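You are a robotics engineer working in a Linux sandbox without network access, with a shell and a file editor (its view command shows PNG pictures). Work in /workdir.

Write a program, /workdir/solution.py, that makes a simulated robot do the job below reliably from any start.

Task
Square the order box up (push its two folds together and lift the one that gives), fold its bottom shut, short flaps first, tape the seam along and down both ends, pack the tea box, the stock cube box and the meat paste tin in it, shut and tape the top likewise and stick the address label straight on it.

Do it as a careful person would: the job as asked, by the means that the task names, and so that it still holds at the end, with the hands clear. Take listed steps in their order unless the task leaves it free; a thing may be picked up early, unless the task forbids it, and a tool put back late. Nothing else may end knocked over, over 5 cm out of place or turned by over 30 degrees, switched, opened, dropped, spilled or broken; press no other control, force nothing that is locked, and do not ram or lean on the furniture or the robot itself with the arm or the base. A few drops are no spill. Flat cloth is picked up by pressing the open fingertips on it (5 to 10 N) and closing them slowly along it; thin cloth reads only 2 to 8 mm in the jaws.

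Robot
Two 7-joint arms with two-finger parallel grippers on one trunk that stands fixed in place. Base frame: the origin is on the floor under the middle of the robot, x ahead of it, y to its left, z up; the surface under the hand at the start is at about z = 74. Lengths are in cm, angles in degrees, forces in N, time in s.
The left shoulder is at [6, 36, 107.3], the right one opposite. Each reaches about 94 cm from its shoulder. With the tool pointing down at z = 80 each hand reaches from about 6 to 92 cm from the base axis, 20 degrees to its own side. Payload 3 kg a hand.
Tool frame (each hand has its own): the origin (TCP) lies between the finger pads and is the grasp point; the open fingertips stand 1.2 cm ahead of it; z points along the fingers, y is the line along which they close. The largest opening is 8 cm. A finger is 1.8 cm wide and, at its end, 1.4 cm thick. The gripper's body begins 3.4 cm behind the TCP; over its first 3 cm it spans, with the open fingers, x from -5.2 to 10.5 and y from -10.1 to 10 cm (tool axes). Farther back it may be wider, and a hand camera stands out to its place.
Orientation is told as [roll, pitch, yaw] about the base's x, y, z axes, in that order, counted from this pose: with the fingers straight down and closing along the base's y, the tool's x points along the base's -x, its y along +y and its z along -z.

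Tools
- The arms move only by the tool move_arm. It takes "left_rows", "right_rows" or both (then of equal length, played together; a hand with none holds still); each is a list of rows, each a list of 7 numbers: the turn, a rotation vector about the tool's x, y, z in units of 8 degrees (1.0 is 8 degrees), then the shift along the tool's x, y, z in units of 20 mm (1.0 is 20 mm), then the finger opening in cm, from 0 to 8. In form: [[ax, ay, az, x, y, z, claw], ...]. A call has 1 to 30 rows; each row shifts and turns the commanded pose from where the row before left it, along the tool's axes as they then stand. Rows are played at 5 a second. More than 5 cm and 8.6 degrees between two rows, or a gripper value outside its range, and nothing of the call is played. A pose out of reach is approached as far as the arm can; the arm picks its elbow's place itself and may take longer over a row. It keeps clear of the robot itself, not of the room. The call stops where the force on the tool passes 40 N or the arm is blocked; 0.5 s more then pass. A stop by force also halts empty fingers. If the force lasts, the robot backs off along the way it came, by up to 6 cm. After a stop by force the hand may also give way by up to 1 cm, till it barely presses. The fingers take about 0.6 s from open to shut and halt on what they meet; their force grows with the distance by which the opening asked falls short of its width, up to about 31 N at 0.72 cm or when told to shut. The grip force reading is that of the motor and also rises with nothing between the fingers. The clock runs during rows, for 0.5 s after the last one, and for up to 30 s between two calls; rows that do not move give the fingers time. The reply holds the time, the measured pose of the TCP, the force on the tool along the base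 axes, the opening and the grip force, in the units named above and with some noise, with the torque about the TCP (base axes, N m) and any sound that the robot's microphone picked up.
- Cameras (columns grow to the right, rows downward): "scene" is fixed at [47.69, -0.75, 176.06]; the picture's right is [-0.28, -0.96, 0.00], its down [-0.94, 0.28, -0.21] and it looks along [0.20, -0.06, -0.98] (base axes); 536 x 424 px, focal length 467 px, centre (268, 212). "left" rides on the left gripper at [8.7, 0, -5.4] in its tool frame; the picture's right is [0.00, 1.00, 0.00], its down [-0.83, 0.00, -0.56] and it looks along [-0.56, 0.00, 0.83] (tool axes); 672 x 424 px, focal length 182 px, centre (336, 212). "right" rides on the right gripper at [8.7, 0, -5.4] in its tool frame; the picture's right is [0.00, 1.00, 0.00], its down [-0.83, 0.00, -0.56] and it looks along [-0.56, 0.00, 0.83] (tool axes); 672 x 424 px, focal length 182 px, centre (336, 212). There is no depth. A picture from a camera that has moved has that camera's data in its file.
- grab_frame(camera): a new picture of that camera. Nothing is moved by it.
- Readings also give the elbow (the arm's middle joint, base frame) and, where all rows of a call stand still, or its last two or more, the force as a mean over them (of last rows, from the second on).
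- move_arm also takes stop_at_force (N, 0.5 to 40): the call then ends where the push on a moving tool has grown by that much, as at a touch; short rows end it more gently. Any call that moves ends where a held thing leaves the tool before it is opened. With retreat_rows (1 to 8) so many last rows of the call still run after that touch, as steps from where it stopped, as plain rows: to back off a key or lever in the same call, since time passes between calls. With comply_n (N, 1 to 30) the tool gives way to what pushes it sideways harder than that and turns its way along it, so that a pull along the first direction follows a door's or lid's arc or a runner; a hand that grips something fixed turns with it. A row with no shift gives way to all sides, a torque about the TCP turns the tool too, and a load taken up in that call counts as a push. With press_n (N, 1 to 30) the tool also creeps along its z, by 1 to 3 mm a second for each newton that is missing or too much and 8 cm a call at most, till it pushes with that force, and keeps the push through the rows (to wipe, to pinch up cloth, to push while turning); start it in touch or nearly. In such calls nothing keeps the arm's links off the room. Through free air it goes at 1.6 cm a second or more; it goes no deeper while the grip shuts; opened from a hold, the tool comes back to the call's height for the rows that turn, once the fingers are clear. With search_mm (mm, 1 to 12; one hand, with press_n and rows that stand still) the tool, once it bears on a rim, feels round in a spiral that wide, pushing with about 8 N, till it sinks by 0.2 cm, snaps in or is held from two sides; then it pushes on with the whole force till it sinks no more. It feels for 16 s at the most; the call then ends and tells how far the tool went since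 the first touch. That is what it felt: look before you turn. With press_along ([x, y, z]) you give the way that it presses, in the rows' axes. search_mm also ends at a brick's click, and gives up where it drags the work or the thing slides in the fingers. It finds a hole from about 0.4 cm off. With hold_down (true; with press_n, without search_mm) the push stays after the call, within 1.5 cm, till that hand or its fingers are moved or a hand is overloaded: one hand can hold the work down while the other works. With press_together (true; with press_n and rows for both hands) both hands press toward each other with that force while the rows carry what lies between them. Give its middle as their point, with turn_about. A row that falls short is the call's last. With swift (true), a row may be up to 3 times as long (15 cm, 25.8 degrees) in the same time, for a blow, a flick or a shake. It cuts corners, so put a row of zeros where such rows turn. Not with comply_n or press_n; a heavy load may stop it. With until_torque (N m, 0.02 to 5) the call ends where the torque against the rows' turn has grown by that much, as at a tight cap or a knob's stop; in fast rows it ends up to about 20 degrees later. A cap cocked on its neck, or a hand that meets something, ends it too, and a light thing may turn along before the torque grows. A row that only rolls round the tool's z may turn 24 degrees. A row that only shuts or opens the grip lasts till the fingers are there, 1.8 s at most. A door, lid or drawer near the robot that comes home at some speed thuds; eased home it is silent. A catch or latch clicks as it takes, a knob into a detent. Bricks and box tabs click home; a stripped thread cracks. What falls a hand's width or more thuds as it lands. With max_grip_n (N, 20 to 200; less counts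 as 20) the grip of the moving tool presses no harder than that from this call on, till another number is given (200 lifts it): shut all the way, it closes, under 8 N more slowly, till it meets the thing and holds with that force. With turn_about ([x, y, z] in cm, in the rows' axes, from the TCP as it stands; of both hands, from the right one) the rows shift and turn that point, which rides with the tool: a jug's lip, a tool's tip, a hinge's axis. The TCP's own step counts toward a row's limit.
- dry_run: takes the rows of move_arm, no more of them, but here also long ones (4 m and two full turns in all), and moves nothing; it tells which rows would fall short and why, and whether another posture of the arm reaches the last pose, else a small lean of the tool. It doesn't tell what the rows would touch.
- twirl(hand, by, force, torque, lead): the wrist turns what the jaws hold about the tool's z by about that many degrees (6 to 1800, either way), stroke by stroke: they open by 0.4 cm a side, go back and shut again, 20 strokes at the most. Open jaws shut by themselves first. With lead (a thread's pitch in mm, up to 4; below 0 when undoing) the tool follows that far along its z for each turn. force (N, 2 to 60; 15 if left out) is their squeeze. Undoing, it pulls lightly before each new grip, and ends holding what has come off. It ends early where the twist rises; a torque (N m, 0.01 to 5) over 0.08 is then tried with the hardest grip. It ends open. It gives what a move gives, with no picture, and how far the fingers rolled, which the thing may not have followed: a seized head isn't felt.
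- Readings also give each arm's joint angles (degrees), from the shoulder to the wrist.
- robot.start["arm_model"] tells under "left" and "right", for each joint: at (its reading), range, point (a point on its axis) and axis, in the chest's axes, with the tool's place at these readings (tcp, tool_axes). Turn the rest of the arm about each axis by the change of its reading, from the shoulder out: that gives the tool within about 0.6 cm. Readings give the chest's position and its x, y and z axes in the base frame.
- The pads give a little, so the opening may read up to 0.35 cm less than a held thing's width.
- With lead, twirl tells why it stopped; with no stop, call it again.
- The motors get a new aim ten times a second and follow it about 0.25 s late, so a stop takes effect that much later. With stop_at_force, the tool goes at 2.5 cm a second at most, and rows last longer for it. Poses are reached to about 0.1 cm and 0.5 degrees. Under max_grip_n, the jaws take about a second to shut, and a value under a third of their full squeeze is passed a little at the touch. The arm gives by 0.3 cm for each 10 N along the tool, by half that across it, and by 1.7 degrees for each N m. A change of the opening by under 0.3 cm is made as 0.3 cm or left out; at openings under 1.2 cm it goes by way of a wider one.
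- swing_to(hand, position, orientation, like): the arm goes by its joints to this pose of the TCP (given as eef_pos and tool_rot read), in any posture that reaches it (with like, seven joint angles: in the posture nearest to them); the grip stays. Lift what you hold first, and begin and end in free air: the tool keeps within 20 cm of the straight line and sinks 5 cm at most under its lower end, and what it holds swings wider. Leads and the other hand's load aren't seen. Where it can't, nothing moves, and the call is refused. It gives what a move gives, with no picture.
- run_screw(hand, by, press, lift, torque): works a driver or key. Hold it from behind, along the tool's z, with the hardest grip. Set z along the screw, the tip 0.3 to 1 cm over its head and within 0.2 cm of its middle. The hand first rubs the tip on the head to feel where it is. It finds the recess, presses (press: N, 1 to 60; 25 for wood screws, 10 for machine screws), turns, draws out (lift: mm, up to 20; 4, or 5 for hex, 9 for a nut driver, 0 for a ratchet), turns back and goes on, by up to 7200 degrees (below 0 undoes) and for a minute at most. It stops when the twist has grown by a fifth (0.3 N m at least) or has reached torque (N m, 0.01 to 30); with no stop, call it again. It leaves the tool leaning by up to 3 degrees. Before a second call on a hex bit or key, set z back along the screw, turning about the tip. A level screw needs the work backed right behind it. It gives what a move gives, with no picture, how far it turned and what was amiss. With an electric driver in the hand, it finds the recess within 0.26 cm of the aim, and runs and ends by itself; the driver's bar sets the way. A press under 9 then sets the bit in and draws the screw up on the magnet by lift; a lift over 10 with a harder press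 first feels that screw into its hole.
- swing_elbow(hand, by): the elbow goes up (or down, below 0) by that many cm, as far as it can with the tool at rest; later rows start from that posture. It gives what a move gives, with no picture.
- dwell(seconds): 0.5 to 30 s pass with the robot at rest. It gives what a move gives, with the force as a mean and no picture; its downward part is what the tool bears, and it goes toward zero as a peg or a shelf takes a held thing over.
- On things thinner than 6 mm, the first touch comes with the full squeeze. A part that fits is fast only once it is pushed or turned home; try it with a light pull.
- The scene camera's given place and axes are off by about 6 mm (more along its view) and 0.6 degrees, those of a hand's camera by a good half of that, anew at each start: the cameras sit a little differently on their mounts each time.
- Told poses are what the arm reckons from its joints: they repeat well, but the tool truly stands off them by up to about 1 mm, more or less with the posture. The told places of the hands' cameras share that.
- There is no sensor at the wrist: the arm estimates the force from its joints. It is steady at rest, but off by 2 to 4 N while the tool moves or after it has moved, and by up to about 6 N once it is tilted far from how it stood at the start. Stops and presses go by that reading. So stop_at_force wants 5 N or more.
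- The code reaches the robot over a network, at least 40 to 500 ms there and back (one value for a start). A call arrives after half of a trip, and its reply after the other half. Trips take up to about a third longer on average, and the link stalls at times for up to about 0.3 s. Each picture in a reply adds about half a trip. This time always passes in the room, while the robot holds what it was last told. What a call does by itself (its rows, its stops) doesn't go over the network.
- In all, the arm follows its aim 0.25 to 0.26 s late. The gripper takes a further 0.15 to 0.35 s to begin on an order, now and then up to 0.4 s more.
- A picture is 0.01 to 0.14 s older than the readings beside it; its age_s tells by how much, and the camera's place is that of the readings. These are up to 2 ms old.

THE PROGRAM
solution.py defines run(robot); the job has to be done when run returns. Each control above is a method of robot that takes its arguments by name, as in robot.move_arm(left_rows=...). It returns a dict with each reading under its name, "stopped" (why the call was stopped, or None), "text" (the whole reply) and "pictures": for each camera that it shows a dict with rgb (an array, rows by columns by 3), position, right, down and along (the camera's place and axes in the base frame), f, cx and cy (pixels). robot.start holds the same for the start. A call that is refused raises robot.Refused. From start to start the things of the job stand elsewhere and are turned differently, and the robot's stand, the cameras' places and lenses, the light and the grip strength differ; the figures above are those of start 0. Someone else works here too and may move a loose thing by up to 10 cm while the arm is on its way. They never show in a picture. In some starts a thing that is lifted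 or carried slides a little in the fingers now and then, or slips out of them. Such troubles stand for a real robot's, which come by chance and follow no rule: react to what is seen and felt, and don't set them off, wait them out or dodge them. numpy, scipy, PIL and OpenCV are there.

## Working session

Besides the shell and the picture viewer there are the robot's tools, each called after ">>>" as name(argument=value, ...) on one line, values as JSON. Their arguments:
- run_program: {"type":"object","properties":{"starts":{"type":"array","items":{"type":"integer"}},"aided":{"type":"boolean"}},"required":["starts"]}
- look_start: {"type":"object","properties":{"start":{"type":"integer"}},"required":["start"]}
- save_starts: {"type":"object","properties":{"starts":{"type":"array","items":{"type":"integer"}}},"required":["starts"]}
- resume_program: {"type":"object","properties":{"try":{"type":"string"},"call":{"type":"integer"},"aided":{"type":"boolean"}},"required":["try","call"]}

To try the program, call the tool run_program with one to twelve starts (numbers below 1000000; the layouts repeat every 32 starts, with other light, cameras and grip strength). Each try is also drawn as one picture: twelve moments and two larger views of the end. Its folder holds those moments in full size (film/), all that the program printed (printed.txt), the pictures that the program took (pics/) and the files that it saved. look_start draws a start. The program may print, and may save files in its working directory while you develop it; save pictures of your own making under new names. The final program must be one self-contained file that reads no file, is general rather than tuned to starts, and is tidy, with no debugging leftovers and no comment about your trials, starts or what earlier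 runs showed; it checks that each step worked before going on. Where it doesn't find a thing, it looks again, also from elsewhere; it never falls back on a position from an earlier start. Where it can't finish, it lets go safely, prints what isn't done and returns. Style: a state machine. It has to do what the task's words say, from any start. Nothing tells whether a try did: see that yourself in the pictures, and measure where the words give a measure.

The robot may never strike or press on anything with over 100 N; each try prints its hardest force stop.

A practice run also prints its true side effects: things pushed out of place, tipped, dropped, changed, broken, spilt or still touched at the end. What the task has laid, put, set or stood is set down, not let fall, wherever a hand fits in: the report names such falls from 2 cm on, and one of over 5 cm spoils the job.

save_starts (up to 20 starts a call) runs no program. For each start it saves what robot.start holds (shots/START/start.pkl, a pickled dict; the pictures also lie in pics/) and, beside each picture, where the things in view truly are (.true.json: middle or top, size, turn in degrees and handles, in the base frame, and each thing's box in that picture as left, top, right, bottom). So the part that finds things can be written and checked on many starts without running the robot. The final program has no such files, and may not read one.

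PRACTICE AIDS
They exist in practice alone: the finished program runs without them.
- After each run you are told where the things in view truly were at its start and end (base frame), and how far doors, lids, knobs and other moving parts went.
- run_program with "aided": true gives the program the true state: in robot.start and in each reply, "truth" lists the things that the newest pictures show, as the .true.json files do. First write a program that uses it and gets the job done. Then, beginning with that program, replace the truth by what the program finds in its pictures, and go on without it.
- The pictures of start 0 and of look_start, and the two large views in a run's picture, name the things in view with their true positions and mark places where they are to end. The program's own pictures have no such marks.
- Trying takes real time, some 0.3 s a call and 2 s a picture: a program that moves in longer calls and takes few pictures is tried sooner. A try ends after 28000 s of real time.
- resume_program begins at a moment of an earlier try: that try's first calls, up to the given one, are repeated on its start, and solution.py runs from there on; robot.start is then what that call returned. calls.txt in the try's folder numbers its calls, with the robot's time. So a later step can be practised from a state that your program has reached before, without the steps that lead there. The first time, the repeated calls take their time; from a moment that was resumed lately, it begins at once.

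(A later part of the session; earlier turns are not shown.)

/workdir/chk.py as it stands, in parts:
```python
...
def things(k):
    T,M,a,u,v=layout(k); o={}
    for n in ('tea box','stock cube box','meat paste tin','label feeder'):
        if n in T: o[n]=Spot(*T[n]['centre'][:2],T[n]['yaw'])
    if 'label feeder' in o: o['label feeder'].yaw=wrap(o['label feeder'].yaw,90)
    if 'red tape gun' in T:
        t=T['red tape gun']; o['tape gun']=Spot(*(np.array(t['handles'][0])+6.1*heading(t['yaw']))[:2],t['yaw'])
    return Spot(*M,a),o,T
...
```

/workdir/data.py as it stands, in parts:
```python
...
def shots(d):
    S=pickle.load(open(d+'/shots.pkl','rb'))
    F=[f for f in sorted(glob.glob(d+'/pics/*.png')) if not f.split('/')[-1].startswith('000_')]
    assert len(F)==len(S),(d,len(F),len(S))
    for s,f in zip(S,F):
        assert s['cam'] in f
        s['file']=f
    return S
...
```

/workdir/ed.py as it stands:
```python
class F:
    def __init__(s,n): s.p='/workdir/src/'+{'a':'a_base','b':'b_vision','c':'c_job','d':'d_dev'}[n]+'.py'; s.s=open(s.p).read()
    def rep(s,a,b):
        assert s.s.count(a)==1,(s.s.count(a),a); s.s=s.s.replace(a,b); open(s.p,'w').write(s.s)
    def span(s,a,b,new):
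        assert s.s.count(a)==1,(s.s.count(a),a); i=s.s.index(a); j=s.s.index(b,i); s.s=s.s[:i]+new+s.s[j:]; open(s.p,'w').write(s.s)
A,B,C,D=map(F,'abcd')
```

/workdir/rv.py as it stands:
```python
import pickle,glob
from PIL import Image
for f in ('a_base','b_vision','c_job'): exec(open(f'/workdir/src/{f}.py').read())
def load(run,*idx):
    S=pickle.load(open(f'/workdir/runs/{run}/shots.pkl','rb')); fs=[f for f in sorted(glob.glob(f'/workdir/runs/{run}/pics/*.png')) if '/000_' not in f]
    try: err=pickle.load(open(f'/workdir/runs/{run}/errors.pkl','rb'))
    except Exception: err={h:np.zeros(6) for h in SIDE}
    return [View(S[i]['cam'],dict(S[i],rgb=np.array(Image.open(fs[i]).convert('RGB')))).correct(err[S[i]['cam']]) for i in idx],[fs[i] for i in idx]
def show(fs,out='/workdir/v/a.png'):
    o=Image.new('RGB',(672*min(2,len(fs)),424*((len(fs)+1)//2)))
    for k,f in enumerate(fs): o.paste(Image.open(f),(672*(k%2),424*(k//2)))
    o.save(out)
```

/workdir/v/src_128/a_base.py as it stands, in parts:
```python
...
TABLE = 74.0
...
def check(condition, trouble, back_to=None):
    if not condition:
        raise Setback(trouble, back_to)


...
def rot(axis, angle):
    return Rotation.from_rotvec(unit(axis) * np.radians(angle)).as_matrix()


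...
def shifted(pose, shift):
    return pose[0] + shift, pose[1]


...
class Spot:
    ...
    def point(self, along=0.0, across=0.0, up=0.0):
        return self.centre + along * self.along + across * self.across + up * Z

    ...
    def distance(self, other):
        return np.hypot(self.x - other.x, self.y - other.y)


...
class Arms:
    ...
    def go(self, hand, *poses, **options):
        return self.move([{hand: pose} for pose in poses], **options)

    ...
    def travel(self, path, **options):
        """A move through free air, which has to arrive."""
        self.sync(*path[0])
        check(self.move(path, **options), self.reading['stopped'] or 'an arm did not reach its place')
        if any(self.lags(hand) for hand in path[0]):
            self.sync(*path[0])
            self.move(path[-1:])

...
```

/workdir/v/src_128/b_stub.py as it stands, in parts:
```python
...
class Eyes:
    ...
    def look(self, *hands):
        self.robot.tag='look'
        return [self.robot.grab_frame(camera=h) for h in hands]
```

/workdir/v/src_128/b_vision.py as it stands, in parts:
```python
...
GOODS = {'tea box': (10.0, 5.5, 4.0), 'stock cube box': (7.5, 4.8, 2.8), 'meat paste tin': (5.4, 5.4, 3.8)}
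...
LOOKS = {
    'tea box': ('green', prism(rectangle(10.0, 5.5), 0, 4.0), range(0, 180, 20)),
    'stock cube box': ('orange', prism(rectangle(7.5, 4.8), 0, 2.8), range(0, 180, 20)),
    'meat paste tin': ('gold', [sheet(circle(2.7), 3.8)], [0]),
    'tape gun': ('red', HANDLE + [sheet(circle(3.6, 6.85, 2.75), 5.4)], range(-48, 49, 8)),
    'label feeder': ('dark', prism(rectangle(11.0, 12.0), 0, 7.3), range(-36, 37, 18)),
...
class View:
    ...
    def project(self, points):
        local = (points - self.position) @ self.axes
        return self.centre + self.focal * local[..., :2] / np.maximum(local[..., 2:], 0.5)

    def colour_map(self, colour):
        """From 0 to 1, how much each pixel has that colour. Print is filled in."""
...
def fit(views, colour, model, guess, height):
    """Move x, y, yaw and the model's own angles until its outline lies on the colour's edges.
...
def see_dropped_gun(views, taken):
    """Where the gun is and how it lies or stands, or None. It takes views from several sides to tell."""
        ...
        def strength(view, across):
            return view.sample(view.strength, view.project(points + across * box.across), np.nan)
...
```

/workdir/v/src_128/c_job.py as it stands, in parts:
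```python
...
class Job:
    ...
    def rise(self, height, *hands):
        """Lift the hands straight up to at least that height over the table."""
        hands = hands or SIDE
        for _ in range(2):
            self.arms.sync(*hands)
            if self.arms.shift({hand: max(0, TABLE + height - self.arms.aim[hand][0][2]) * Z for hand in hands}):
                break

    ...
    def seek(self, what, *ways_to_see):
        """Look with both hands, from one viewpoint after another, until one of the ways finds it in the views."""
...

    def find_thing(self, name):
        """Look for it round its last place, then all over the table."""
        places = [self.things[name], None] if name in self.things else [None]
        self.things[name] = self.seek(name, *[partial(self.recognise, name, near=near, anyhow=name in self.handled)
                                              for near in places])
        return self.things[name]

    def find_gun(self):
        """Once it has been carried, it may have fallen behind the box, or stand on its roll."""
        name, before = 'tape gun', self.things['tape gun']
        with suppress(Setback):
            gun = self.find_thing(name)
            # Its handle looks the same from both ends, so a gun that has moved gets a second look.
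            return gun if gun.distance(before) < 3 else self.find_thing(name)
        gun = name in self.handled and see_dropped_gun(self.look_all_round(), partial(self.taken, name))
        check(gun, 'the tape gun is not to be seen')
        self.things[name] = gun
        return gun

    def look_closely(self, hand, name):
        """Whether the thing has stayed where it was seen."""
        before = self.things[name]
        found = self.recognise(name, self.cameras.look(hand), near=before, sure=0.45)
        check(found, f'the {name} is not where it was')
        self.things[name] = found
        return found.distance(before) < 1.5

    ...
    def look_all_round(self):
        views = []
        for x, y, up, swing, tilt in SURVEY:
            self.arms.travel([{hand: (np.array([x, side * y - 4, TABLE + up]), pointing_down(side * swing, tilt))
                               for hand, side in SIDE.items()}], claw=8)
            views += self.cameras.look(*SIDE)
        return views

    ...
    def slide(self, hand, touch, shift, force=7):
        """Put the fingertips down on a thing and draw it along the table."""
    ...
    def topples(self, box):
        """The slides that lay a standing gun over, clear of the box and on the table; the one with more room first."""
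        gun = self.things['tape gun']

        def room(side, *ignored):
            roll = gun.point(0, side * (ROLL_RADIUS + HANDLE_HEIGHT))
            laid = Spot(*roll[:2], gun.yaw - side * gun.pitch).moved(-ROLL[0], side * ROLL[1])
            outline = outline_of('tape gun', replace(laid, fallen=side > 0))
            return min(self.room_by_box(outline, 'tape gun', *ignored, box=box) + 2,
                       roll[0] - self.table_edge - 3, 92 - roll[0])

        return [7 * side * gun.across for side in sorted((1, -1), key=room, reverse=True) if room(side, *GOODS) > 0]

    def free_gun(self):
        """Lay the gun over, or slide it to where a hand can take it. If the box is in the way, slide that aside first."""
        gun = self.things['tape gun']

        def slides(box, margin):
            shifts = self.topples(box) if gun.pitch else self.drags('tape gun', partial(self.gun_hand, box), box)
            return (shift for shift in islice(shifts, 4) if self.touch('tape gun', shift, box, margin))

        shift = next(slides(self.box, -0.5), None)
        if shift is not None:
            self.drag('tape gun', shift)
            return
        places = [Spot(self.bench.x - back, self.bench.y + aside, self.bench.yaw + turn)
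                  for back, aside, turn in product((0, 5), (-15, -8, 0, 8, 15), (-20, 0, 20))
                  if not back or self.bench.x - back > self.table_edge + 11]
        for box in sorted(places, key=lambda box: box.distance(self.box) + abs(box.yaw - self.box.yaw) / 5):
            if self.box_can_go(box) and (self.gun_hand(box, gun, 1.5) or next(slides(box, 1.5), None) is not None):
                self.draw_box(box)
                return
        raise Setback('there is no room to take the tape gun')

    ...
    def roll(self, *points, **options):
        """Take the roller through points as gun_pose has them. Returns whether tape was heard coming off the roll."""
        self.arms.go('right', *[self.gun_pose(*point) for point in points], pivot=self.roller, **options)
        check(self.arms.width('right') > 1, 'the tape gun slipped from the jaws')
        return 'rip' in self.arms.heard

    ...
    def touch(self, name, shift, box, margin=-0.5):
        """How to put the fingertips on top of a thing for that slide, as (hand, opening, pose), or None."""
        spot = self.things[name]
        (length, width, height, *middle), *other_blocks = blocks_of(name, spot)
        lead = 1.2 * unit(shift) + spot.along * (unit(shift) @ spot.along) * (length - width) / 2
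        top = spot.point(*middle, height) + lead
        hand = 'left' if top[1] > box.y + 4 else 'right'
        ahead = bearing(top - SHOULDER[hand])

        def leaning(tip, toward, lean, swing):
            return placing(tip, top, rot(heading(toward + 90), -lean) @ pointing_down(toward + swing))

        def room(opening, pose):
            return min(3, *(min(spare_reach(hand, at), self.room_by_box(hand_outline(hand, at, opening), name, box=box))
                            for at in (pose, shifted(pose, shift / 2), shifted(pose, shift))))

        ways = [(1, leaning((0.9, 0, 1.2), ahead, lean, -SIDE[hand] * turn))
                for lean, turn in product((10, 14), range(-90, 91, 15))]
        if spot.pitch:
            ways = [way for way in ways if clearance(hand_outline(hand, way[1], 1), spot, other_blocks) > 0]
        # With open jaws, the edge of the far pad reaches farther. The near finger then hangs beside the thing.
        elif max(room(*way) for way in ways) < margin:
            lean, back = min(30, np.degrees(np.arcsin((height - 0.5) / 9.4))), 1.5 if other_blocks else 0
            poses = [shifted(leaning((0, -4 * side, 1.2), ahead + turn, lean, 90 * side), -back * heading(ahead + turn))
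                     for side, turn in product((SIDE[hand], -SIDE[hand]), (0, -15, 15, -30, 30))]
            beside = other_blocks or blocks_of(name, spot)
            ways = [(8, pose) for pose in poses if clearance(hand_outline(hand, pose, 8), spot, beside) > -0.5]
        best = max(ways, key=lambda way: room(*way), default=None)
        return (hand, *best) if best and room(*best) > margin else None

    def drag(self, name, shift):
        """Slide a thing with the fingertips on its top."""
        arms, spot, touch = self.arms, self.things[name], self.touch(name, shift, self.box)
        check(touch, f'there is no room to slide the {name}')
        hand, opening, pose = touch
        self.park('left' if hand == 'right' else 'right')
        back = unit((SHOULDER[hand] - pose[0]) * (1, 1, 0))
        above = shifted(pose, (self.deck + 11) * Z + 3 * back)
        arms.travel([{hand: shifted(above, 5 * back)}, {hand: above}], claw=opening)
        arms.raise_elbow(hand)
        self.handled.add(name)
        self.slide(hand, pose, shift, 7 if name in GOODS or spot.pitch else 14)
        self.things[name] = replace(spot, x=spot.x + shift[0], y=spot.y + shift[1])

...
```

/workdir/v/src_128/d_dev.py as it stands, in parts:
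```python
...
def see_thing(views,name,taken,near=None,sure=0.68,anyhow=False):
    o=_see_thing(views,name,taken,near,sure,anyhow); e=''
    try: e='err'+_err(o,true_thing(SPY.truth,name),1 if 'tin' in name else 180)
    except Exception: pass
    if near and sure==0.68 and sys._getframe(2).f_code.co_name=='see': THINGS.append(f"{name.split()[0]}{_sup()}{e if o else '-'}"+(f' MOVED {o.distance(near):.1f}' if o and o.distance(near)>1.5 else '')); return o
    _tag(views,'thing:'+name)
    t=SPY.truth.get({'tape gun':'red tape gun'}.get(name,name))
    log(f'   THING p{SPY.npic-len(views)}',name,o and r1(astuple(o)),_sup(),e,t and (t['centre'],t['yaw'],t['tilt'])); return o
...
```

```bash
cd /workdir; grep -n "DROPPED\|THING.*tape\|SETBACK\|^==\|left the tool\|force on\|thud\|SHORT" runs/129_start238/log.txt | cut -c1-190 | sed -n '8,70p'
```

```text
74:== fold_long_flaps call 85 t190
94:== tape call 104 t240
96:   THING p38 tape gun [67.1,-50.8,5.5] [0.97,0.96] err[0.2,0.1,0.5] ([70.0, -48.9, 76.9], 5.0, 0)
101:   THING p42 tape gun [67.1,-50.9,5.4] [1.0] err[0.1,0.1,0.4] ([70.0, -48.9, 76.9], 5.0, 0)
103:   THING p43 tape gun [67.1,-50.9,5.3] [0.98] err[0.1,0.1,0.3] ([70.0, -48.9, 76.9], 5.0, 0)
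151:== inspect_tape call 161 t384
153:   THING p45 tape gun [67.2,-50.7,5.3] [0.97,0.98][0.76,0.7] err[0.2,0.1,0.3] ([70.1, -48.8, 76.9], 5.0, 0)
160:== tidy_gun call 172 t402
162:   THING p52 tape gun [67.2,-50.7,5.4] [0.97,0.98][0.76,0.64] err[0.2,0.1,0.4] ([70.1, -48.8, 76.9], 5.0, 0)
163:== turn_upright call 175 t404
181:== pack call 192 t457
194:== pack call 205 t487
221:== pack call 232 t554
244:== pack call 255 t606
257:== pack call 268 t635
284:== fold_short_flaps call 295 t696
309:== fold_long_flaps call 319 t752
340:== tape call 349 t833
342:   THING p94 tape gun [67.2,-50.7,5.3] [0.98,1.0][0.81,0.62] err[0.2,0.1,0.3] ([70.1, -48.8, 76.9], 5.0, 0)
347:   THING p98 tape gun [67.2,-50.8,5.3] [0.99] err[0.2,0.0,0.3] ([70.1, -48.8, 76.9], 5.0, 0)
349:   THING p99 tape gun [67.2,-50.8,5.2] [0.94] err[0.1,0.1,0.2] ([70.1, -48.8, 76.9], 5.0, 0)
391:401 t963 r[59.6,-36.4,29.7] F[1,0,-4] w2.52[113.0,88.9,9.8] q[-21,17,-3,124,82,98,37] L[0,1,1] stopped in row 5 (right hand): the force on the tool passed its limit at 40 N (the readings
397:== inspect_tape call 406 t976
400:   THING p101 tape gun None [0.09,0.3][0.24,0.45]  ([68.5, -39.0, 78.9], 161.0, 90)
402:   THING p103 tape gun None [0.09,0.35][0.22,0.51]  ([68.5, -39.0, 78.9], 161.0, 90)
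404:   THING p105 tape gun None [0.2,0.32][0.48,0.44]  ([68.5, -39.0, 78.9], 161.0, 90)
406:   THING p107 tape gun None [0.39,0.22][0.47,0.5]  ([68.5, -39.0, 78.9], 161.0, 90)
408:   THING p109 tape gun None [0.07,0.37][0.19,0.52]  ([68.5, -39.0, 78.9], 161.0, 90)
410:   THING p111 tape gun None [0.23,0.37][0.57,0.63]  ([68.5, -39.0, 78.9], 161.0, 90)
417:   DROPPED p113 [64.8,-37.7,161.1,-21.0] [0.12, 0.12, 0.2, 0.19, 0.08, 0.08, 0.53, 0.52] ([68.5, -39.0, 78.9], 161.0, 90, [[77.3, -42.0, 77.2]])
426:== tidy_gun call 453 t1098
428:   THING p130 tape gun None [0.15,0.35][0.24,0.46]  ([68.5, -39.0, 78.9], 161.0, 90)
430:   THING p132 tape gun None [0.08,0.45][0.22,0.5]  ([68.5, -39.0, 78.9], 161.0, 90)
432:   THING p134 tape gun None [0.18,0.32][0.49,0.52]  ([68.5, -39.0, 78.9], 161.0, 90)
434:   THING p136 tape gun None [0.43,0.18][0.5,0.48]  ([68.5, -39.0, 78.9], 161.0, 90)
436:   THING p138 tape gun None [0.15,0.35][0.18,0.53]  ([68.5, -39.0, 78.9], 161.0, 90)
438:   THING p140 tape gun None [0.22,0.36][0.52,0.54]  ([68.5, -39.0, 78.9], 161.0, 90)
445:   DROPPED p142 [65.0,-37.7,161.3,-21.0] [0.12, 0.12, 0.2, 0.2, 0.05, 0.03, 0.53, 0.53] ([68.5, -39.0, 78.9], 161.0, 90, [[77.3, -42.0, 77.2]])
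453:SETBACK the tape gun did not lie where the right hand could take it
457:== tidy_gun call 499 t1218
459:   THING p154 tape gun None [0.15,0.34][0.17,0.43]  ([68.5, -39.1, 78.9], 161.0, 90)
461:   THING p156 tape gun None [0.09,0.42][0.2,0.5]  ([68.5, -39.1, 78.9], 161.0, 90)
463:   THING p158 tape gun None [0.25,0.29][0.48,0.49]  ([68.5, -39.1, 78.9], 161.0, 90)
465:   THING p160 tape gun None [0.39,0.18][0.51,0.52]  ([68.5, -39.1, 78.9], 161.0, 90)
467:   THING p162 tape gun None [0.08,0.43][0.25,0.49]  ([68.5, -39.1, 78.9], 161.0, 90)
469:   THING p164 tape gun None [0.22,0.35][0.59,0.51]  ([68.5, -39.1, 78.9], 161.0, 90)
476:   DROPPED p166 [65.0,-37.8,161.5,-21.0] [0.13, 0.13, 0.19, 0.19, 0.07, 0.07, 0.52, 0.52] ([68.5, -39.1, 78.9], 161.0, 90, [[77.4, -42.1, 77.2]])
485:SETBACK the tape gun did not lie where the right hand could take it
489:== tidy_gun call 546 t1346
491:   THING p178 tape gun None [0.15,0.33][0.26,0.43]  ([68.5, -39.3, 78.9], 161.0, 90)
493:   THING p180 tape gun None [0.08,0.45][0.19,0.52]  ([68.5, -39.3, 78.9], 161.0, 90)
495:   THING p182 tape gun None [0.21,0.3][0.41,0.46]  ([68.5, -39.3, 78.9], 161.0, 90)
497:   THING p184 tape gun None [0.42,0.22][0.47,0.52]  ([68.5, -39.3, 78.9], 161.0, 90)
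499:   THING p186 tape gun None [0.16,0.34][0.22,0.48]  ([68.5, -39.3, 78.9], 161.0, 90)
501:   THING p188 tape gun None [0.31,0.32][0.5,0.57]  ([68.5, -39.3, 78.9], 161.0, 90)
508:   DROPPED p190 [64.9,-38.0,161.1,-21.0] [0.13, 0.13, 0.2, 0.19, 0.05, 0.04, 0.52, 0.53] ([68.5, -39.3, 78.9], 161.0, 90, [[77.4, -42.3, 77.2]])
516:SETBACK the tape gun did not lie where the right hand could take it
520:== tidy_gun call 592 t1463
522:   THING p202 tape gun [68.0,-48.5,176.4,1.0] [0.29,0.38][0.85,0.91] err[0.4,0.3,1.4] ([65.3, -46.3, 76.7], 175.0, 176)
524:   THING p204 tape gun [68.1,-48.5,176.4,1.0] [0.21,0.36][0.84,0.88] err[0.3,0.3,1.4] ([65.3, -46.3, 76.7], 175.0, 176)
526:   THING p206 tape gun [68.3,-48.3,175.1,1.0] [0.95] err[0.2,0.0,0.1] ([65.3, -46.3, 76.7], 175.0, 176)
528:   THING p207 tape gun [68.2,-48.3,175.2,1.0] [0.93] err[0.2,0.0,0.2] ([65.3, -46.3, 76.7], 175.0, 176)
564:== tidy_gun call 637 t1599
```

```bash
cd /workdir; grep -n "DROPPED\|THING.*tape\|SETBACK\|^== ta\|left the tool\|force on\|SHORT" runs/129_start246/log.txt | cut -c1-170 | sed -n '2,34p'; echo; grep -n "THING.*stock\|SETBACK" runs/129_start239/log.txt | cut -c1-170
```

```text
89:== tape call 100 t179
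91:   THING p36 tape gun [65.7,-55.5,18.6] [0.99,0.98] err[0.1,-0.1,-0.4] ([68.1, -52.8, 76.9], 19.0, 0)
96:   THING p40 tape gun [65.7,-55.4,18.5] [1.0] err[0.1,0.0,-0.5] ([68.1, -52.8, 76.9], 19.0, 0)
98:   THING p41 tape gun [65.5,-55.4,18.6] [0.89] err[-0.0,0.1,-0.4] ([68.1, -52.8, 76.9], 19.0, 0)
149:   THING p43 tape gun [65.8,-55.4,18.7] [0.99,0.98][0.51,0.67] err[0.2,-0.1,-0.3] ([68.1, -52.6, 76.9], 19.0, 0)
158:   THING p50 tape gun [65.8,-55.4,18.8] [0.98,0.98][0.6,0.68] err[0.2,-0.2,-0.2] ([68.1, -52.6, 76.9], 19.0, 0)
326:== tape call 336 t652
328:   THING p92 tape gun [65.8,-55.4,18.6] [0.99,0.98][0.68,0.8] err[0.2,-0.1,-0.4] ([68.1, -52.6, 76.9], 19.0, 0)
333:   THING p96 tape gun [65.7,-55.2,18.7] [1.0] err[0.1,0.0,-0.3] ([68.1, -52.6, 76.9], 19.0, 0)
335:   THING p97 tape gun [65.6,-55.3,18.8] [0.94] err[0.0,0.1,-0.2] ([68.1, -52.6, 76.9], 19.0, 0)
378:389 t761 r[55.4,-26.7,32.2] F[6,3,-1] w0.00 g26[85.1,84.6,-18.0] q[-95,39,88,139,67,57,39] L[0,1,3] stopped in row 19 (right hand): the held thing left the tool; the 
381:SETBACK the tape gun slipped from the jaws
385:== tape call 394 t768
389:   THING p99 tape gun None [0.0,0.34][0.0,0.64]  ([83.1, -46.5, 78.9], 130.0, 90)
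391:   THING p101 tape gun None [0.0,0.36][0.0,0.51]  ([83.1, -46.5, 78.9], 130.0, 90)
393:   THING p103 tape gun [75.9,-42.3,145.2,1.0] [0.0,0.38][0.0,0.68] err[11.1,3.0,15.2] ([83.1, -46.5, 78.9], 130.0, 90)
395:   THING p105 tape gun None [0.0,0.43][0.0,0.55]  ([83.1, -46.5, 78.9], 130.0, 90)
397:   THING p107 tape gun None [0.0,0.42][0.0,0.57]  ([83.1, -46.5, 78.9], 130.0, 90)
399:   THING p109 tape gun None [0.0,0.5][0.0,0.61]  ([83.1, -46.5, 78.9], 130.0, 90)
401:   THING p111 tape gun None [0.0,0.41][0.0,0.61]  ([83.1, -46.5, 78.9], 130.0, 90)
403:   THING p113 tape gun None [0.0,0.42][0.0,0.6]  ([83.1, -46.5, 78.9], 130.0, 90)
405:   THING p115 tape gun None [0.0,0.43][0.34,0.51]  ([83.1, -46.5, 78.9], 130.0, 90)
412:   DROPPED p117 [81.1,-43.5,129.9,-21.0] [0.13, 0.14, 0.14, 0.13, 0.09, 0.09, 0.32, 0.31] ([83.1, -46.5, 78.9], 130.0, 90, [[89.2, -53.6, 77.2]])
423:SETBACK the tape gun did not lie where the right hand could take it
427:== tape call 454 t897
429:   THING p131 tape gun None [0.0,0.45][0.0,0.55]  ([83.2, -46.6, 78.9], 130.0, 90)
431:   THING p133 tape gun None [0.0,0.41][0.0,0.58]  ([83.2, -46.6, 78.9], 130.0, 90)
433:   THING p135 tape gun None [0.0,0.49][0.0,0.65]  ([83.2, -46.6, 78.9], 130.0, 90)
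435:   THING p137 tape gun None [0.0,0.42][0.0,0.61]  ([83.2, -46.6, 78.9], 130.0, 90)
437:   THING p139 tape gun None [0.0,0.42][0.0,0.56]  ([83.2, -46.6, 78.9], 130.0, 90)
439:   THING p141 tape gun None [0.0,0.43][0.0,0.68]  ([83.2, -46.6, 78.9], 130.0, 90)
446:   DROPPED p143 [81.1,-43.5,129.6,-21.0] [0.14, 0.14, 0.13, 0.11, 0.09, 0.09, 0.32, 0.31] ([83.2, -46.6, 78.9], 130.0, 90, [[89.2, -53.7, 77.2]])
458:SETBACK the tape gun did not lie where the right hand could take it

16:   THING p16 stock cube box [83.9,-28.5,32.6] [0.84,0.67] err[0.5,-0.6,1.6] ([84.7, -28.7, 75.4], -149.0, 0)
192:   THING p58 stock cube box [83.7,-29.0,25.5] [0.0,0.84] err[1.0,-0.3,-5.5] ([84.7, -28.7, 75.4], -149.0, 0)
210:   THING p64 stock cube box [64.9,-36.7,18.3] [0.27,0.73][0.53,0.51] err[0.5,-0.4,-7.7] ([65.5, -36.8, 75.4], -154.0, 0)
227:   THING p70 stock cube box [61.4,-36.8,20.9] [0.46,0.85][0.34,0.48] err[0.2,-0.1,-4.1] ([61.6, -36.8, 75.4], -155.0, 0)
231:   THING p72 stock cube box None [0.39]  ([61.6, -36.8, 75.4], -155.0, 0)
232:SETBACK the stock cube box is not where it was
245:   THING p77 stock cube box [61.4,-36.8,21.4] [0.45,0.82][0.3,0.48] err[0.1,-0.1,-3.6] ([61.6, -36.8, 75.4], -155.0, 0)
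249:   THING p79 stock cube box None [0.43]  ([61.6, -36.8, 75.4], -155.0, 0)
250:SETBACK the stock cube box is not where it was
263:   THING p84 stock cube box [61.4,-36.8,21.2] [0.45,0.85][0.31,0.49] err[0.2,-0.1,-3.8] ([61.6, -36.8, 75.4], -155.0, 0)
267:   THING p86 stock cube box [61.8,-37.2,20.0] [0.46] err[-0.0,0.5,-5.0] ([61.6, -36.8, 75.4], -155.0, 0)
```

```bash
cd /workdir; sed -n '384,396p;446,452p;477,484p;509,515p' runs/129_start238/log.txt | cut -c1-330; echo; sed -n '370,380p;413,422p;447,457p' runs/129_start246/log.txt | cut -c1-260; grep -n "DROPPED\|THING.*tape gun \[\|SETBACK\|^== " runs/129_start246/log.txt | cut -c1-170 | sed -n '32,60p'
```

```text
394 t942 r[31.7,-1.2,16.6] F[0,-2,-9] w2.21 g29[89.9,12.2,-13.3] q[7,12,27,164,136,82,-78] L[-1,1,20]  
395 t945 r[32.6,-1.4,16.6] F[-4,-1,-9] w2.21 g29[89.8,12.6,-13.2] q[7,12,26,163,135,82,-77] L[-1,1,20]  heard: rip
396 t948 r[32.7,-1.4,11.3] F[-6,1,-6] w2.21 g29[89.7,12.6,-13.4] q[7,26,22,158,131,84,-86] L[-1,1,20]  heard: rip, snap, rip
397 t952 r[38.6,-2.8,18.8] F[0,-1,-8] w2.21 g29[89.2,43.2,-14.4] q[1,10,25,158,129,78,-39] L[-2,1,18]  
398 t953 r[39.9,-3.1,19.7] F[-2,-1,-8] w2.21 g29[88.8,48.7,-14.2] q[0,9,25,157,126,77,-31] L[-2,1,19]  heard: snap
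399 t956 r[34.8,-2.0,19.6] F[2,-1,-8] w2.21 g29[88.9,48.5,-14.3] q[3,5,28,163,134,79,-34] L[-2,1,18]  
400 t960 r[55.2,-27.2,32.1] F[1,-1,-7] w2.21 g29[84.3,84.2,-18.6] q[-16,4,1,138,88,90,32] L[-3,0,20]  
401 t963 r[59.6,-36.4,29.7] F[1,0,-4] w2.52[113.0,88.9,9.8] q[-21,17,-3,124,82,98,37] L[0,1,1] stopped in row 5 (right hand): the force on the tool passed its limit at 40 N (the readings are from after the stop); the commanded pose is now the measured one heard: thud
402 swing right [-71, 26, 52, 125, 69, 80, 42]
403 t971 r[67.4,-50.8,20.9] F[1,-1,0] w0.00 g22[0.0,-1.0,5.6] q[-49,27,39,108,-21,52,-6] L[-2,-1,3]  
404 t973 r[67.4,-50.7,20.9] F[1,-1,0] w4.98[0.0,-1.0,5.5] q[-49,27,39,108,-21,52,-6] L[-2,-1,3]  
405 t975 r[67.3,-50.8,24.1] F[0,-2,0] w4.98[0.0,-1.0,5.5] q[-50,24,40,107,-18,55,-7] L[-2,0,4]  
406 t976 l[65.9,-0.5,22.6] F[0,1,0] w5.98[-0.3,54.9,77.0] q[-32,60,68,100,2,41,92]  
490 t1195 l[42.2,58.1,40.0] F[-1,-3,0] w7.98[-0.2,0.0,0.0] q[-29,-24,-2,133,-1,71,-31]  
491 t1199 r[62.9,-39.9,33.1] F[0,-2,-1] w0.99[9.4,-2.4,-78.5] q[-28,-1,23,122,1,49,74]  
492 swing right [-28, -1, 23, 122, 1, 49, 74]
493 t1203 r[66.0,-40.1,16.5] F[0,-2,-2] w0.99[9.8,-2.5,-78.4] q[-26,20,22,123,-14,28,84]  
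494 t1207 r[66.0,-40.2,12.2] F[1,-2,0] w0.99[9.7,-2.4,-78.4] q[-24,25,19,123,-17,24,86] TOUCH 
495 t1210 r[63.9,-46.8,10.7] F[1,-1,0] w0.99[9.8,-2.5,-78.4] q[-30,25,18,126,-16,21,78]  
496 t1213 r[63.9,-46.8,23.5] F[0,-2,-1] w0.99[9.7,-2.5,-78.4] q[-34,10,23,124,-4,36,70]  
536 t1317 l[41.8,57.8,39.8] F[-2,0,1] w7.98[-0.2,-0.3,0.4] q[-140,50,126,132,-38,85,2]  
537 swing left [-3, -27, -25, 133, -12, 72, -21]
538 t1328 r[63.0,-40.1,33.0] F[0,-2,-1] w0.99[9.6,-2.7,-78.4] q[-100,-41,83,119,49,64,42]  
539 swing right [-92, -13, 85, 122, 17, 50, 62]
540 t1332 r[66.0,-40.3,16.4] F[0,-2,-1] w0.99[9.6,-2.1,-78.8] q[-132,-31,127,121,42,36,46]  
541 t1337 r[66.0,-40.2,12.1] F[1,-2,0] w0.99[9.5,-2.1,-78.8] q[-137,-35,133,120,48,33,42] TOUCH 
542 t1340 r[63.8,-46.9,10.7] F[0,-1,1] w0.99[9.6,-2.1,-78.8] q[-143,-36,134,122,52,32,32]  
543 t1342 r[63.8,-46.9,23.7] F[0,-1,-2] w0.99[9.6,-2.1,-78.8] q[-127,-22,114,123,33,42,45]  
583 t1441 l[42.0,57.9,39.8] F[-1,1,-1] w7.98[-0.1,0.0,0.1] q[-34,-24,2,134,1,71,-32]  
584 t1445 r[62.9,-40.3,33.0] F[-1,-1,-1] w1.05[9.2,-2.4,-78.8] q[-128,1,124,122,-1,49,75]  
585 swing right [-128, 1, 124, 122, -1, 49, 75]
586 t1448 r[66.0,-40.5,16.4] F[0,-2,0] w1.05[9.7,-2.6,-78.8] q[-138,-27,134,122,35,33,51]  
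587 t1453 r[66.0,-40.5,12.1] F[0,-2,0] w1.05[9.5,-2.6,-78.8] q[-137,-35,134,120,47,32,43] TOUCH 
588 t1456 r[63.8,-47.0,10.4] F[-1,-2,0] w1.05[9.6,-2.6,-78.7] q[-144,-35,135,122,52,31,32]  
589 t1458 r[63.7,-47.1,23.6] F[2,-2,-1] w1.05[9.6,-2.7,-78.8] q[-125,-25,111,123,36,43,43]  

381 t736 r[50.4,-4.8,29.2] F[7,3,4] w2.21 g38[88.2,71.6,-15.2] q[-63,20,84,143,111,56,4] L[0,0,22]  heard: rip, rip, rip, rip
382 t740 r[34.7,-1.2,18.3] F[5,1,0] w2.18 g38[89.5,11.4,-14.0] q[-37,22,65,160,130,68,-83] L[1,-1,22]  heard: rip
383 t743 r[32.1,-0.5,16.6] F[6,3,-5] w2.21 g38[89.7,12.1,-14.0] q[-32,26,61,161,131,69,-89] L[1,-1,21]  
384 t746 r[32.8,-0.7,16.6] F[0,4,-5] w2.21 g38[89.7,12.7,-13.8] q[-32,26,61,161,130,68,-88] L[1,-1,21]  heard: rip
385 t749 r[32.8,-0.9,11.2] F[-1,4,-6] w2.21 g38[89.7,12.0,-13.6] q[-24,39,47,155,124,68,-96] L[0,0,21]  heard: rip, snap, rip
386 t752 r[38.7,-2.3,18.8] F[3,4,-6] w2.21 g38[89.6,43.0,-13.9] q[-42,25,65,155,123,63,-49] L[1,0,22]  
387 t753 r[40.0,-2.6,19.6] F[2,4,-6] w2.21 g38[89.0,48.4,-14.0] q[-44,24,67,154,121,62,-40] L[1,0,21]  heard: snap
388 t755 r[35.0,-1.5,19.5] F[6,4,-5] w2.21 g38[89.6,48.2,-13.8] q[-45,22,73,160,128,65,-45] L[0,0,22]  
389 t761 r[55.4,-26.7,32.2] F[6,3,-1] w0.00 g26[85.1,84.6,-18.0] q[-95,39,88,139,67,57,39] L[0,1,3] stopped in row 19 (right hand): the held thing left the tool; the commanded pose is now the measured one heard: thud
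390 t762 r[55.4,-26.7,32.2] F[6,3,-1] w4.96[85.0,84.6,-18.0] q[-95,39,88,139,67,56,39] L[0,2,3]  
391 t763 r[55.4,-26.7,32.2] F[6,3,-1] w4.96[85.0,84.6,-18.0] q[-95,39,88,139,67,56,39] L[0,2,3]  
442 t870 l[49.0,14.4,39.0] F[1,0,0] w8.01[-0.5,-19.8,0.5] q[-20,-32,45,138,20,48,13] r[49.0,-29.8,38.9] F[1,0,-3] w7.95[0.0,-19.9,0.3] q[-20,-36,27,147,19,47,-6]  
   things label[0.96,0.62]err[0.0,0.5,90.0]
   BOX p129 long flaps ajar -> long flaps ajar[62.4,-7.7,-12.7] [0.83,0.86][0.63,0.56][0.82,0.92] err[0.2,0.1,-0.4] bbf90 btf90 fbf90 ftf90 lbf90 ltf92 lw88 rbf90 rtf90 ([60.6, -16.4, 79.2], 168.0, 90)
445 t875 l[42.0,57.8,40.2] F[0,0,0] w8.01[0.4,-0.2,-0.1] q[-36,-25,4,134,2,71,-33]  
446 t880 r[77.9,-45.9,33.0] F[4,0,0] w0.90[10.0,0.2,-97.0] q[-35,31,35,84,-20,61,100]  
447 swing right [-29, 29, 27, 84, -14, 60, 97]
448 t883 r[80.8,-46.3,16.4] F[1,0,-2] w0.90[10.0,0.1,-97.0] q[-24,44,20,83,-19,46,99]  
449 t887 r[80.8,-46.4,12.2] F[0,-1,-1] w0.90[10.0,0.2,-97.0] q[-23,48,19,83,-19,42,99] TOUCH 
450 t890 r[75.5,-50.9,10.3] F[2,-1,0] w0.90[10.1,0.2,-97.0] q[-28,42,18,97,-19,34,96]  
451 t892 r[75.6,-50.7,23.5] F[2,-1,-3] w0.90[10.0,0.1,-97.0] q[-30,30,21,95,-13,47,92]  
491 t978 l[48.9,14.3,38.9] F[2,0,1] w8.01[0.0,-20.0,0.1] q[-105,30,139,137,-38,55,55] r[49.1,-29.7,39.1] F[0,-2,-1] w8.01[0.1,-20.0,0.2] q[-53,-56,51,144,50,64,-29]  
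492 swing left [5, -25, 22, 139, 0, 46, 27]
   things label[0.97,0.6]err[0.0,0.5,-89.7]
   BOX p155 long flaps ajar -> long flaps ajar[62.3,-7.8,-12.6] [0.84,0.86][0.6,0.55][0.85,0.84] err[0.2,0.1,-0.3] bbf90 btf90 fbf90 ftf90 lbf90 ltf92 lw88 rbf90 rtf90 ([60.6, -16.4, 79.2], 168.0, 90)
495 t988 l[42.2,57.9,40.0] F[-1,1,0] w8.01[-0.1,0.0,-0.4] q[-9,-26,-19,133,-8,72,-24]  
496 t993 r[77.7,-45.8,33.0] F[1,0,-1] w0.92[9.7,0.0,-97.1] q[-138,-55,102,81,58,77,62]  
497 swing right [-156, -33, 139, 84, 24, 62, 76]
498 t997 r[80.9,-46.3,16.3] F[2,0,-3] w0.92[9.7,0.0,-97.2] q[-152,-56,130,80,49,56,66]  
499 t1000 r[80.9,-46.2,12.2] F[2,-1,0] w0.92[9.7,0.1,-97.2] q[-152,-61,129,80,55,54,64] TOUCH 
500 t1004 r[75.5,-50.8,10.8] F[1,0,0] w0.92[9.7,0.1,-97.1] q[-150,-57,128,93,58,49,54]  
501 t1006 r[75.5,-50.8,23.5] F[1,-1,-2] w0.92[9.9,0.1,-97.2] q[-145,-47,119,92,50,59,58]  
423:SETBACK the tape gun did not lie where the right hand could take it
427:== tape call 454 t897
446:   DROPPED p143 [81.1,-43.5,129.6,-21.0] [0.14, 0.14, 0.13, 0.11, 0.09, 0.09, 0.32, 0.31] ([83.2, -46.6, 78.9], 130.0, 90, [[89.2, -53.7, 77.2]])
458:SETBACK the tape gun did not lie where the right hand could take it
462:== tape call 504 t1010
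474:   THING p167 tape gun [75.9,-43.1,148.0,1.0] [0.0,0.47][0.0,0.74] err[10.8,3.3,18.0] ([83.2, -46.8, 78.9], 130.0, 90)
486:   THING p179 tape gun [75.8,-43.1,148.0,1.0] [0.0,0.43][0.0,0.75] err[10.8,3.3,18.0] ([83.2, -46.8, 78.9], 130.0, 90)
492:SETBACK the tape gun is not where it was
496:== tape call 548 t1095
516:   DROPPED p196 [81.1,-43.8,129.5,-21.0] [0.14, 0.14, 0.16, 0.15, 0.09, 0.08, 0.31, 0.31] ([83.2, -46.8, 78.9], 130.0, 90, [[89.2, -53.9, 77.2]])
527:SETBACK the tape gun did not lie where the right hand could take it
531:== tape call 598 t1211
533:   THING p210 tape gun [79.4,-55.8,159.7,1.0] [0.39,0.34][0.83,0.95] err[-0.1,0.2,0.7] ([77.1, -52.8, 76.7], 159.0, 176)
535:   THING p212 tape gun [79.5,-55.8,159.8,1.0] [0.41,0.35][0.76,0.99] err[-0.1,0.2,0.8] ([77.1, -52.8, 76.7], 159.0, 176)
546:SETBACK the tape gun did not lie where the right hand could take it
550:== tape call 617 t1243
552:   THING p216 tape gun [76.4,-56.2,160.2,1.0] [0.35,0.32][0.8,0.97] err[-0.1,0.2,1.2] ([74.0, -53.2, 76.7], 159.0, 176)
557:   THING p220 tape gun [76.2,-55.9,159.2,1.0] [0.97] err[0.3,-0.0,0.2] ([74.0, -53.2, 76.7], 159.0, 176)
559:   THING p221 tape gun [76.2,-55.9,159.1,1.0] [0.89] err[0.2,-0.0,0.1] ([74.0, -53.2, 76.7], 159.0, 176)
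626:== inspect_tape call 693 t1429
629:   THING p223 tape gun [66.0,-55.4,18.6] [0.99,0.98][0.54,0.66] err[0.2,-0.2,-0.4] ([68.3, -52.7, 76.9], 19.0, 0)
636:== tidy_gun call 705 t1447
638:   THING p230 tape gun [66.0,-55.4,18.7] [0.99,0.98][0.59,0.66] err[0.2,-0.2,-0.3] ([68.3, -52.7, 76.9], 19.0, 0)
639:== take_label call 708 t1448
653:== lay_label call 722 t1473
667:== smooth_label call 735 t1501
```

```bash
cd /workdir; cat > t.py <<'EOF'
from ed import *
C.rep('''    def find_thing(self, name):
        """Look for it round its last place, then all over the table."""
        places = [self.things[name], None] if name in self.things else [None]
        self.things[name] = self.seek(name, *[partial(self.recognise, name, near=near, anyhow=name in self.handled)
                                              for near in places])
''','''    def find_thing(self, name, **how):
        """Look for it round its last place, then all over the table."""
        places = [self.things[name], None] if name in self.things else [None]
        recognise = partial(self.recognise, name, anyhow=name in self.handled, **how)
        self.things[name] = self.seek(name, *[partial(recognise, near=near) for near in places])
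''')
C.span('''    def find_gun(self):''','''    def look_closely''','''    def find_gun(self):
        """Once it has been carried, it may have fallen behind the box, or stand on its roll."""
        name, before = 'tape gun', self.things['tape gun']
        if name not in self.handled:
            return self.find_thing(name)
        with suppress(Setback):
            gun = self.find_thing(name, sure=0.8)
            # Its handle looks the same from both ends, so a gun that has moved gets a second look.
            return gun if gun.distance(before) < 3 else self.find_thing(name, sure=0.8)
        gun = see_dropped_gun(self.look_all_round(), partial(self.taken, name))
        check(gun, 'the tape gun is not to be seen')
        self.things[name] = gun
        return gun

''')
C.rep('''        """The slides that lay a standing gun over, clear of the box and on the table; the one with more room first."""''','''        """The pushes that lay a standing gun over, clear of the box and on the table; the roomier one first."""''')
C.rep('''return [7 * side * gun.across for side''','''return [11 * side * gun.across for side''')
C.rep('''        """Lay the gun over, or slide it to where a hand can take it. If the box is in the way, slide that aside first."""''','''        """Lay the gun over, or slide it to where a hand can take it. If the box is in the way, move that first."""''')
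C.rep('''        top = spot.point(*middle, height) + lead
''','''        top = spot.point(*middle, height) + (-shift / 2 - 2 * Z if spot.pitch else lead)
''')
C.rep('''        """Slide a thing with the fingertips on its top."""''','''        """Slide a thing with the fingertips on its top. A standing gun is pushed over by the side of its roll."""''')
C.rep('''        self.slide(hand, pose, shift, 7 if name in GOODS or spot.pitch else 14)
''','''        if spot.pitch:
            arms.travel([{hand: shifted(pose, 14 * Z)}], step=3)
            arms.go(hand, pose, shifted(pose, shift), step=0.5, stop_at_force=12)
            self.rise(self.deck + 13, hand)
        else:
            self.slide(hand, pose, shift, 7 if name in GOODS else 14)
''')
D.rep('''    if near and sure==0.68 and sys''','''    if near and sure==0.68 and name in getattr(sys._getframe(2).f_locals.get('self'),'things',{name}) and sys''')
EOF
python t.py; python - <<'EOF'
from rv import *
v,fs=load('129_start239',70,71,72,86)
out=[]
for x,f in zip(v[1:],fs[1:]):
    im=np.array(Image.open(f).convert('RGB')); c=x.project(np.array([61.6,-36.8,76.])); R=60 if len(out) else 25
    x0,y0=int(c[0]-R),max(0,int(c[1]-R))
    a=cv2.resize(im[y0:y0+2*R,x0:x0+2*R],(360,360),interpolation=cv2.INTER_NEAREST)
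    m=cv2.resize(np.uint8(255*x.colour_map('orange')[y0:y0+2*R,x0:x0+2*R]),(360,360),interpolation=cv2.INTER_NEAREST)
    out.append(np.vstack([a,np.dstack([m]*3)]))
    p=x.project(np.array([61.6,-36.8,76.8])).astype(int); print(np.percentile(x.hue[p[1]-8:p[1]+8,p[0]-8:p[0]+8],[10,50,90]).round(),np.percentile(x.strength[p[1]-8:p[1]+8,p[0]-8:p[0]+8],[10,50,90]).round(2))
Image.fromarray(np.hstack(out)).save('v/a.png')
EOF
```

```text
[45. 50. 54.] [0.33 0.4  0.52]
[46. 50. 61.] [0.25 0.51 0.92]
[46. 50. 61.] [0.25 0.52 0.91]
```

View /workdir/v/a.png

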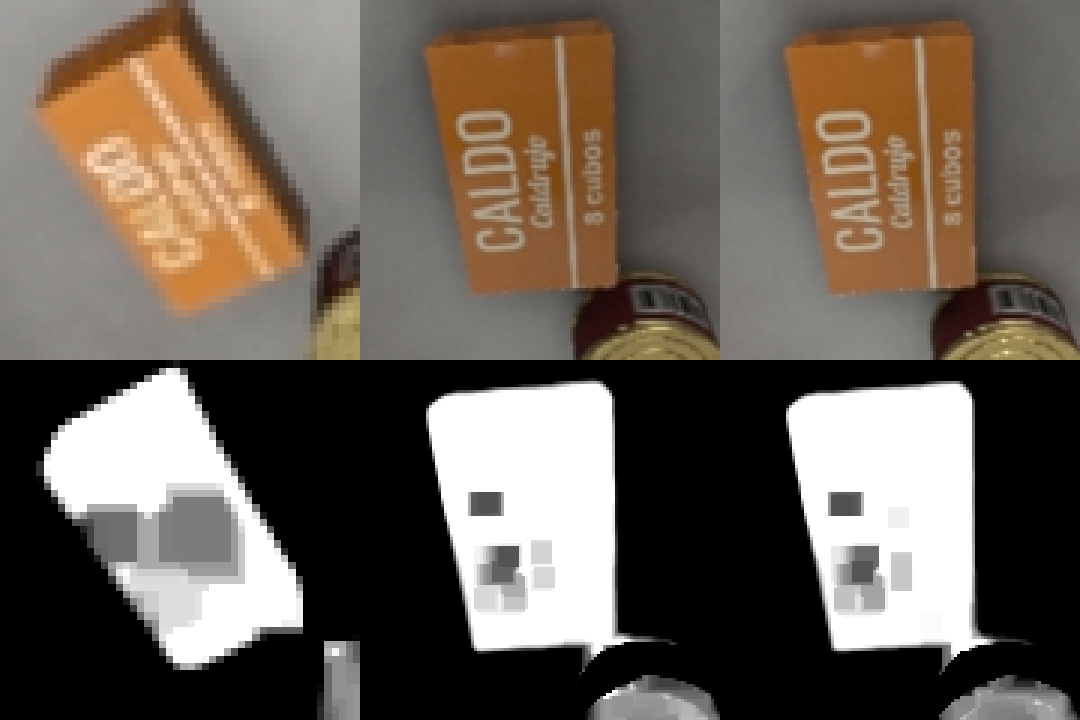

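```bash
cd /workdir; cat > t1.py <<'EOF'
from rv import *
v,fs=load('129_start239',71,72,86); S=pickle.load(open('runs/129_start239/shots.pkl','rb'))
print([t for t in S[72]['truth'] if 'stock' in t['name']], S[72]['f'])
faces=LOOKS['stock cube box'][1]; out=[]
for x,f in zip(v,fs):
    im=np.array(Image.open(f).convert('RGB')); c=x.project(np.array([61.6,-36.8,76.])); R=60 if len(out) else 25
    x0,y0=int(c[0]-R),max(0,int(c[1]-R)); k=420/(2*R)
    a=cv2.resize(im[y0:y0+2*R,x0:x0+2*R],(420,420),interpolation=cv2.INTER_CUBIC)
    val,sup=fit([x],'orange',lambda:faces,[61.6,-36.8,25],0); print(np.round(val,1),sup)
    for vv,col in (((61.6,-36.8,25),(0,255,0)),(val,(0,0,255))):
      for fc in faces:
        p=x.project(fc@rot(Z,vv[2]).T+(vv[0],vv[1],TABLE)); cv2.polylines(a,[np.int32((p-(x0,y0)+0.5)*k)],True,col,1)
    out.append(a)
Image.fromarray(np.hstack(out)).save('v/a.png')
EOF
python t1.py; grep -h "THING.*stock cube box \[" runs/1[0-2]*/log.txt | grep -o "\] \[[0-9.]*\] err" | grep -o "[01]\.[0-9]*" | sort -n | awk '{a[NR]=$1} END{print NR; for(i=1;i<=14;i++) printf a[i]" "; print "median",a[int(NR/2)]}'
```

```text
[{'name': 'stock cube box', 'centre': [61.6, -36.8, 75.4], 'size': [7.5, 4.8, 2.8], 'yaw': -155.0, 'tilt': 0, 'foot_top_z': [74.0, 76.8]}] 182.1
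[ 61.1 -36.8  21.8] [0.75384615]
[ 61.6 -37.1  27.3] [0.59459459]
[ 61.6 -37.   28.8] [0.60810811]
64
0.46 0.72 0.76 0.76 0.76 0.76 0.76 0.76 0.78 0.78 0.78 0.78 0.78 0.78 median 0.86
```

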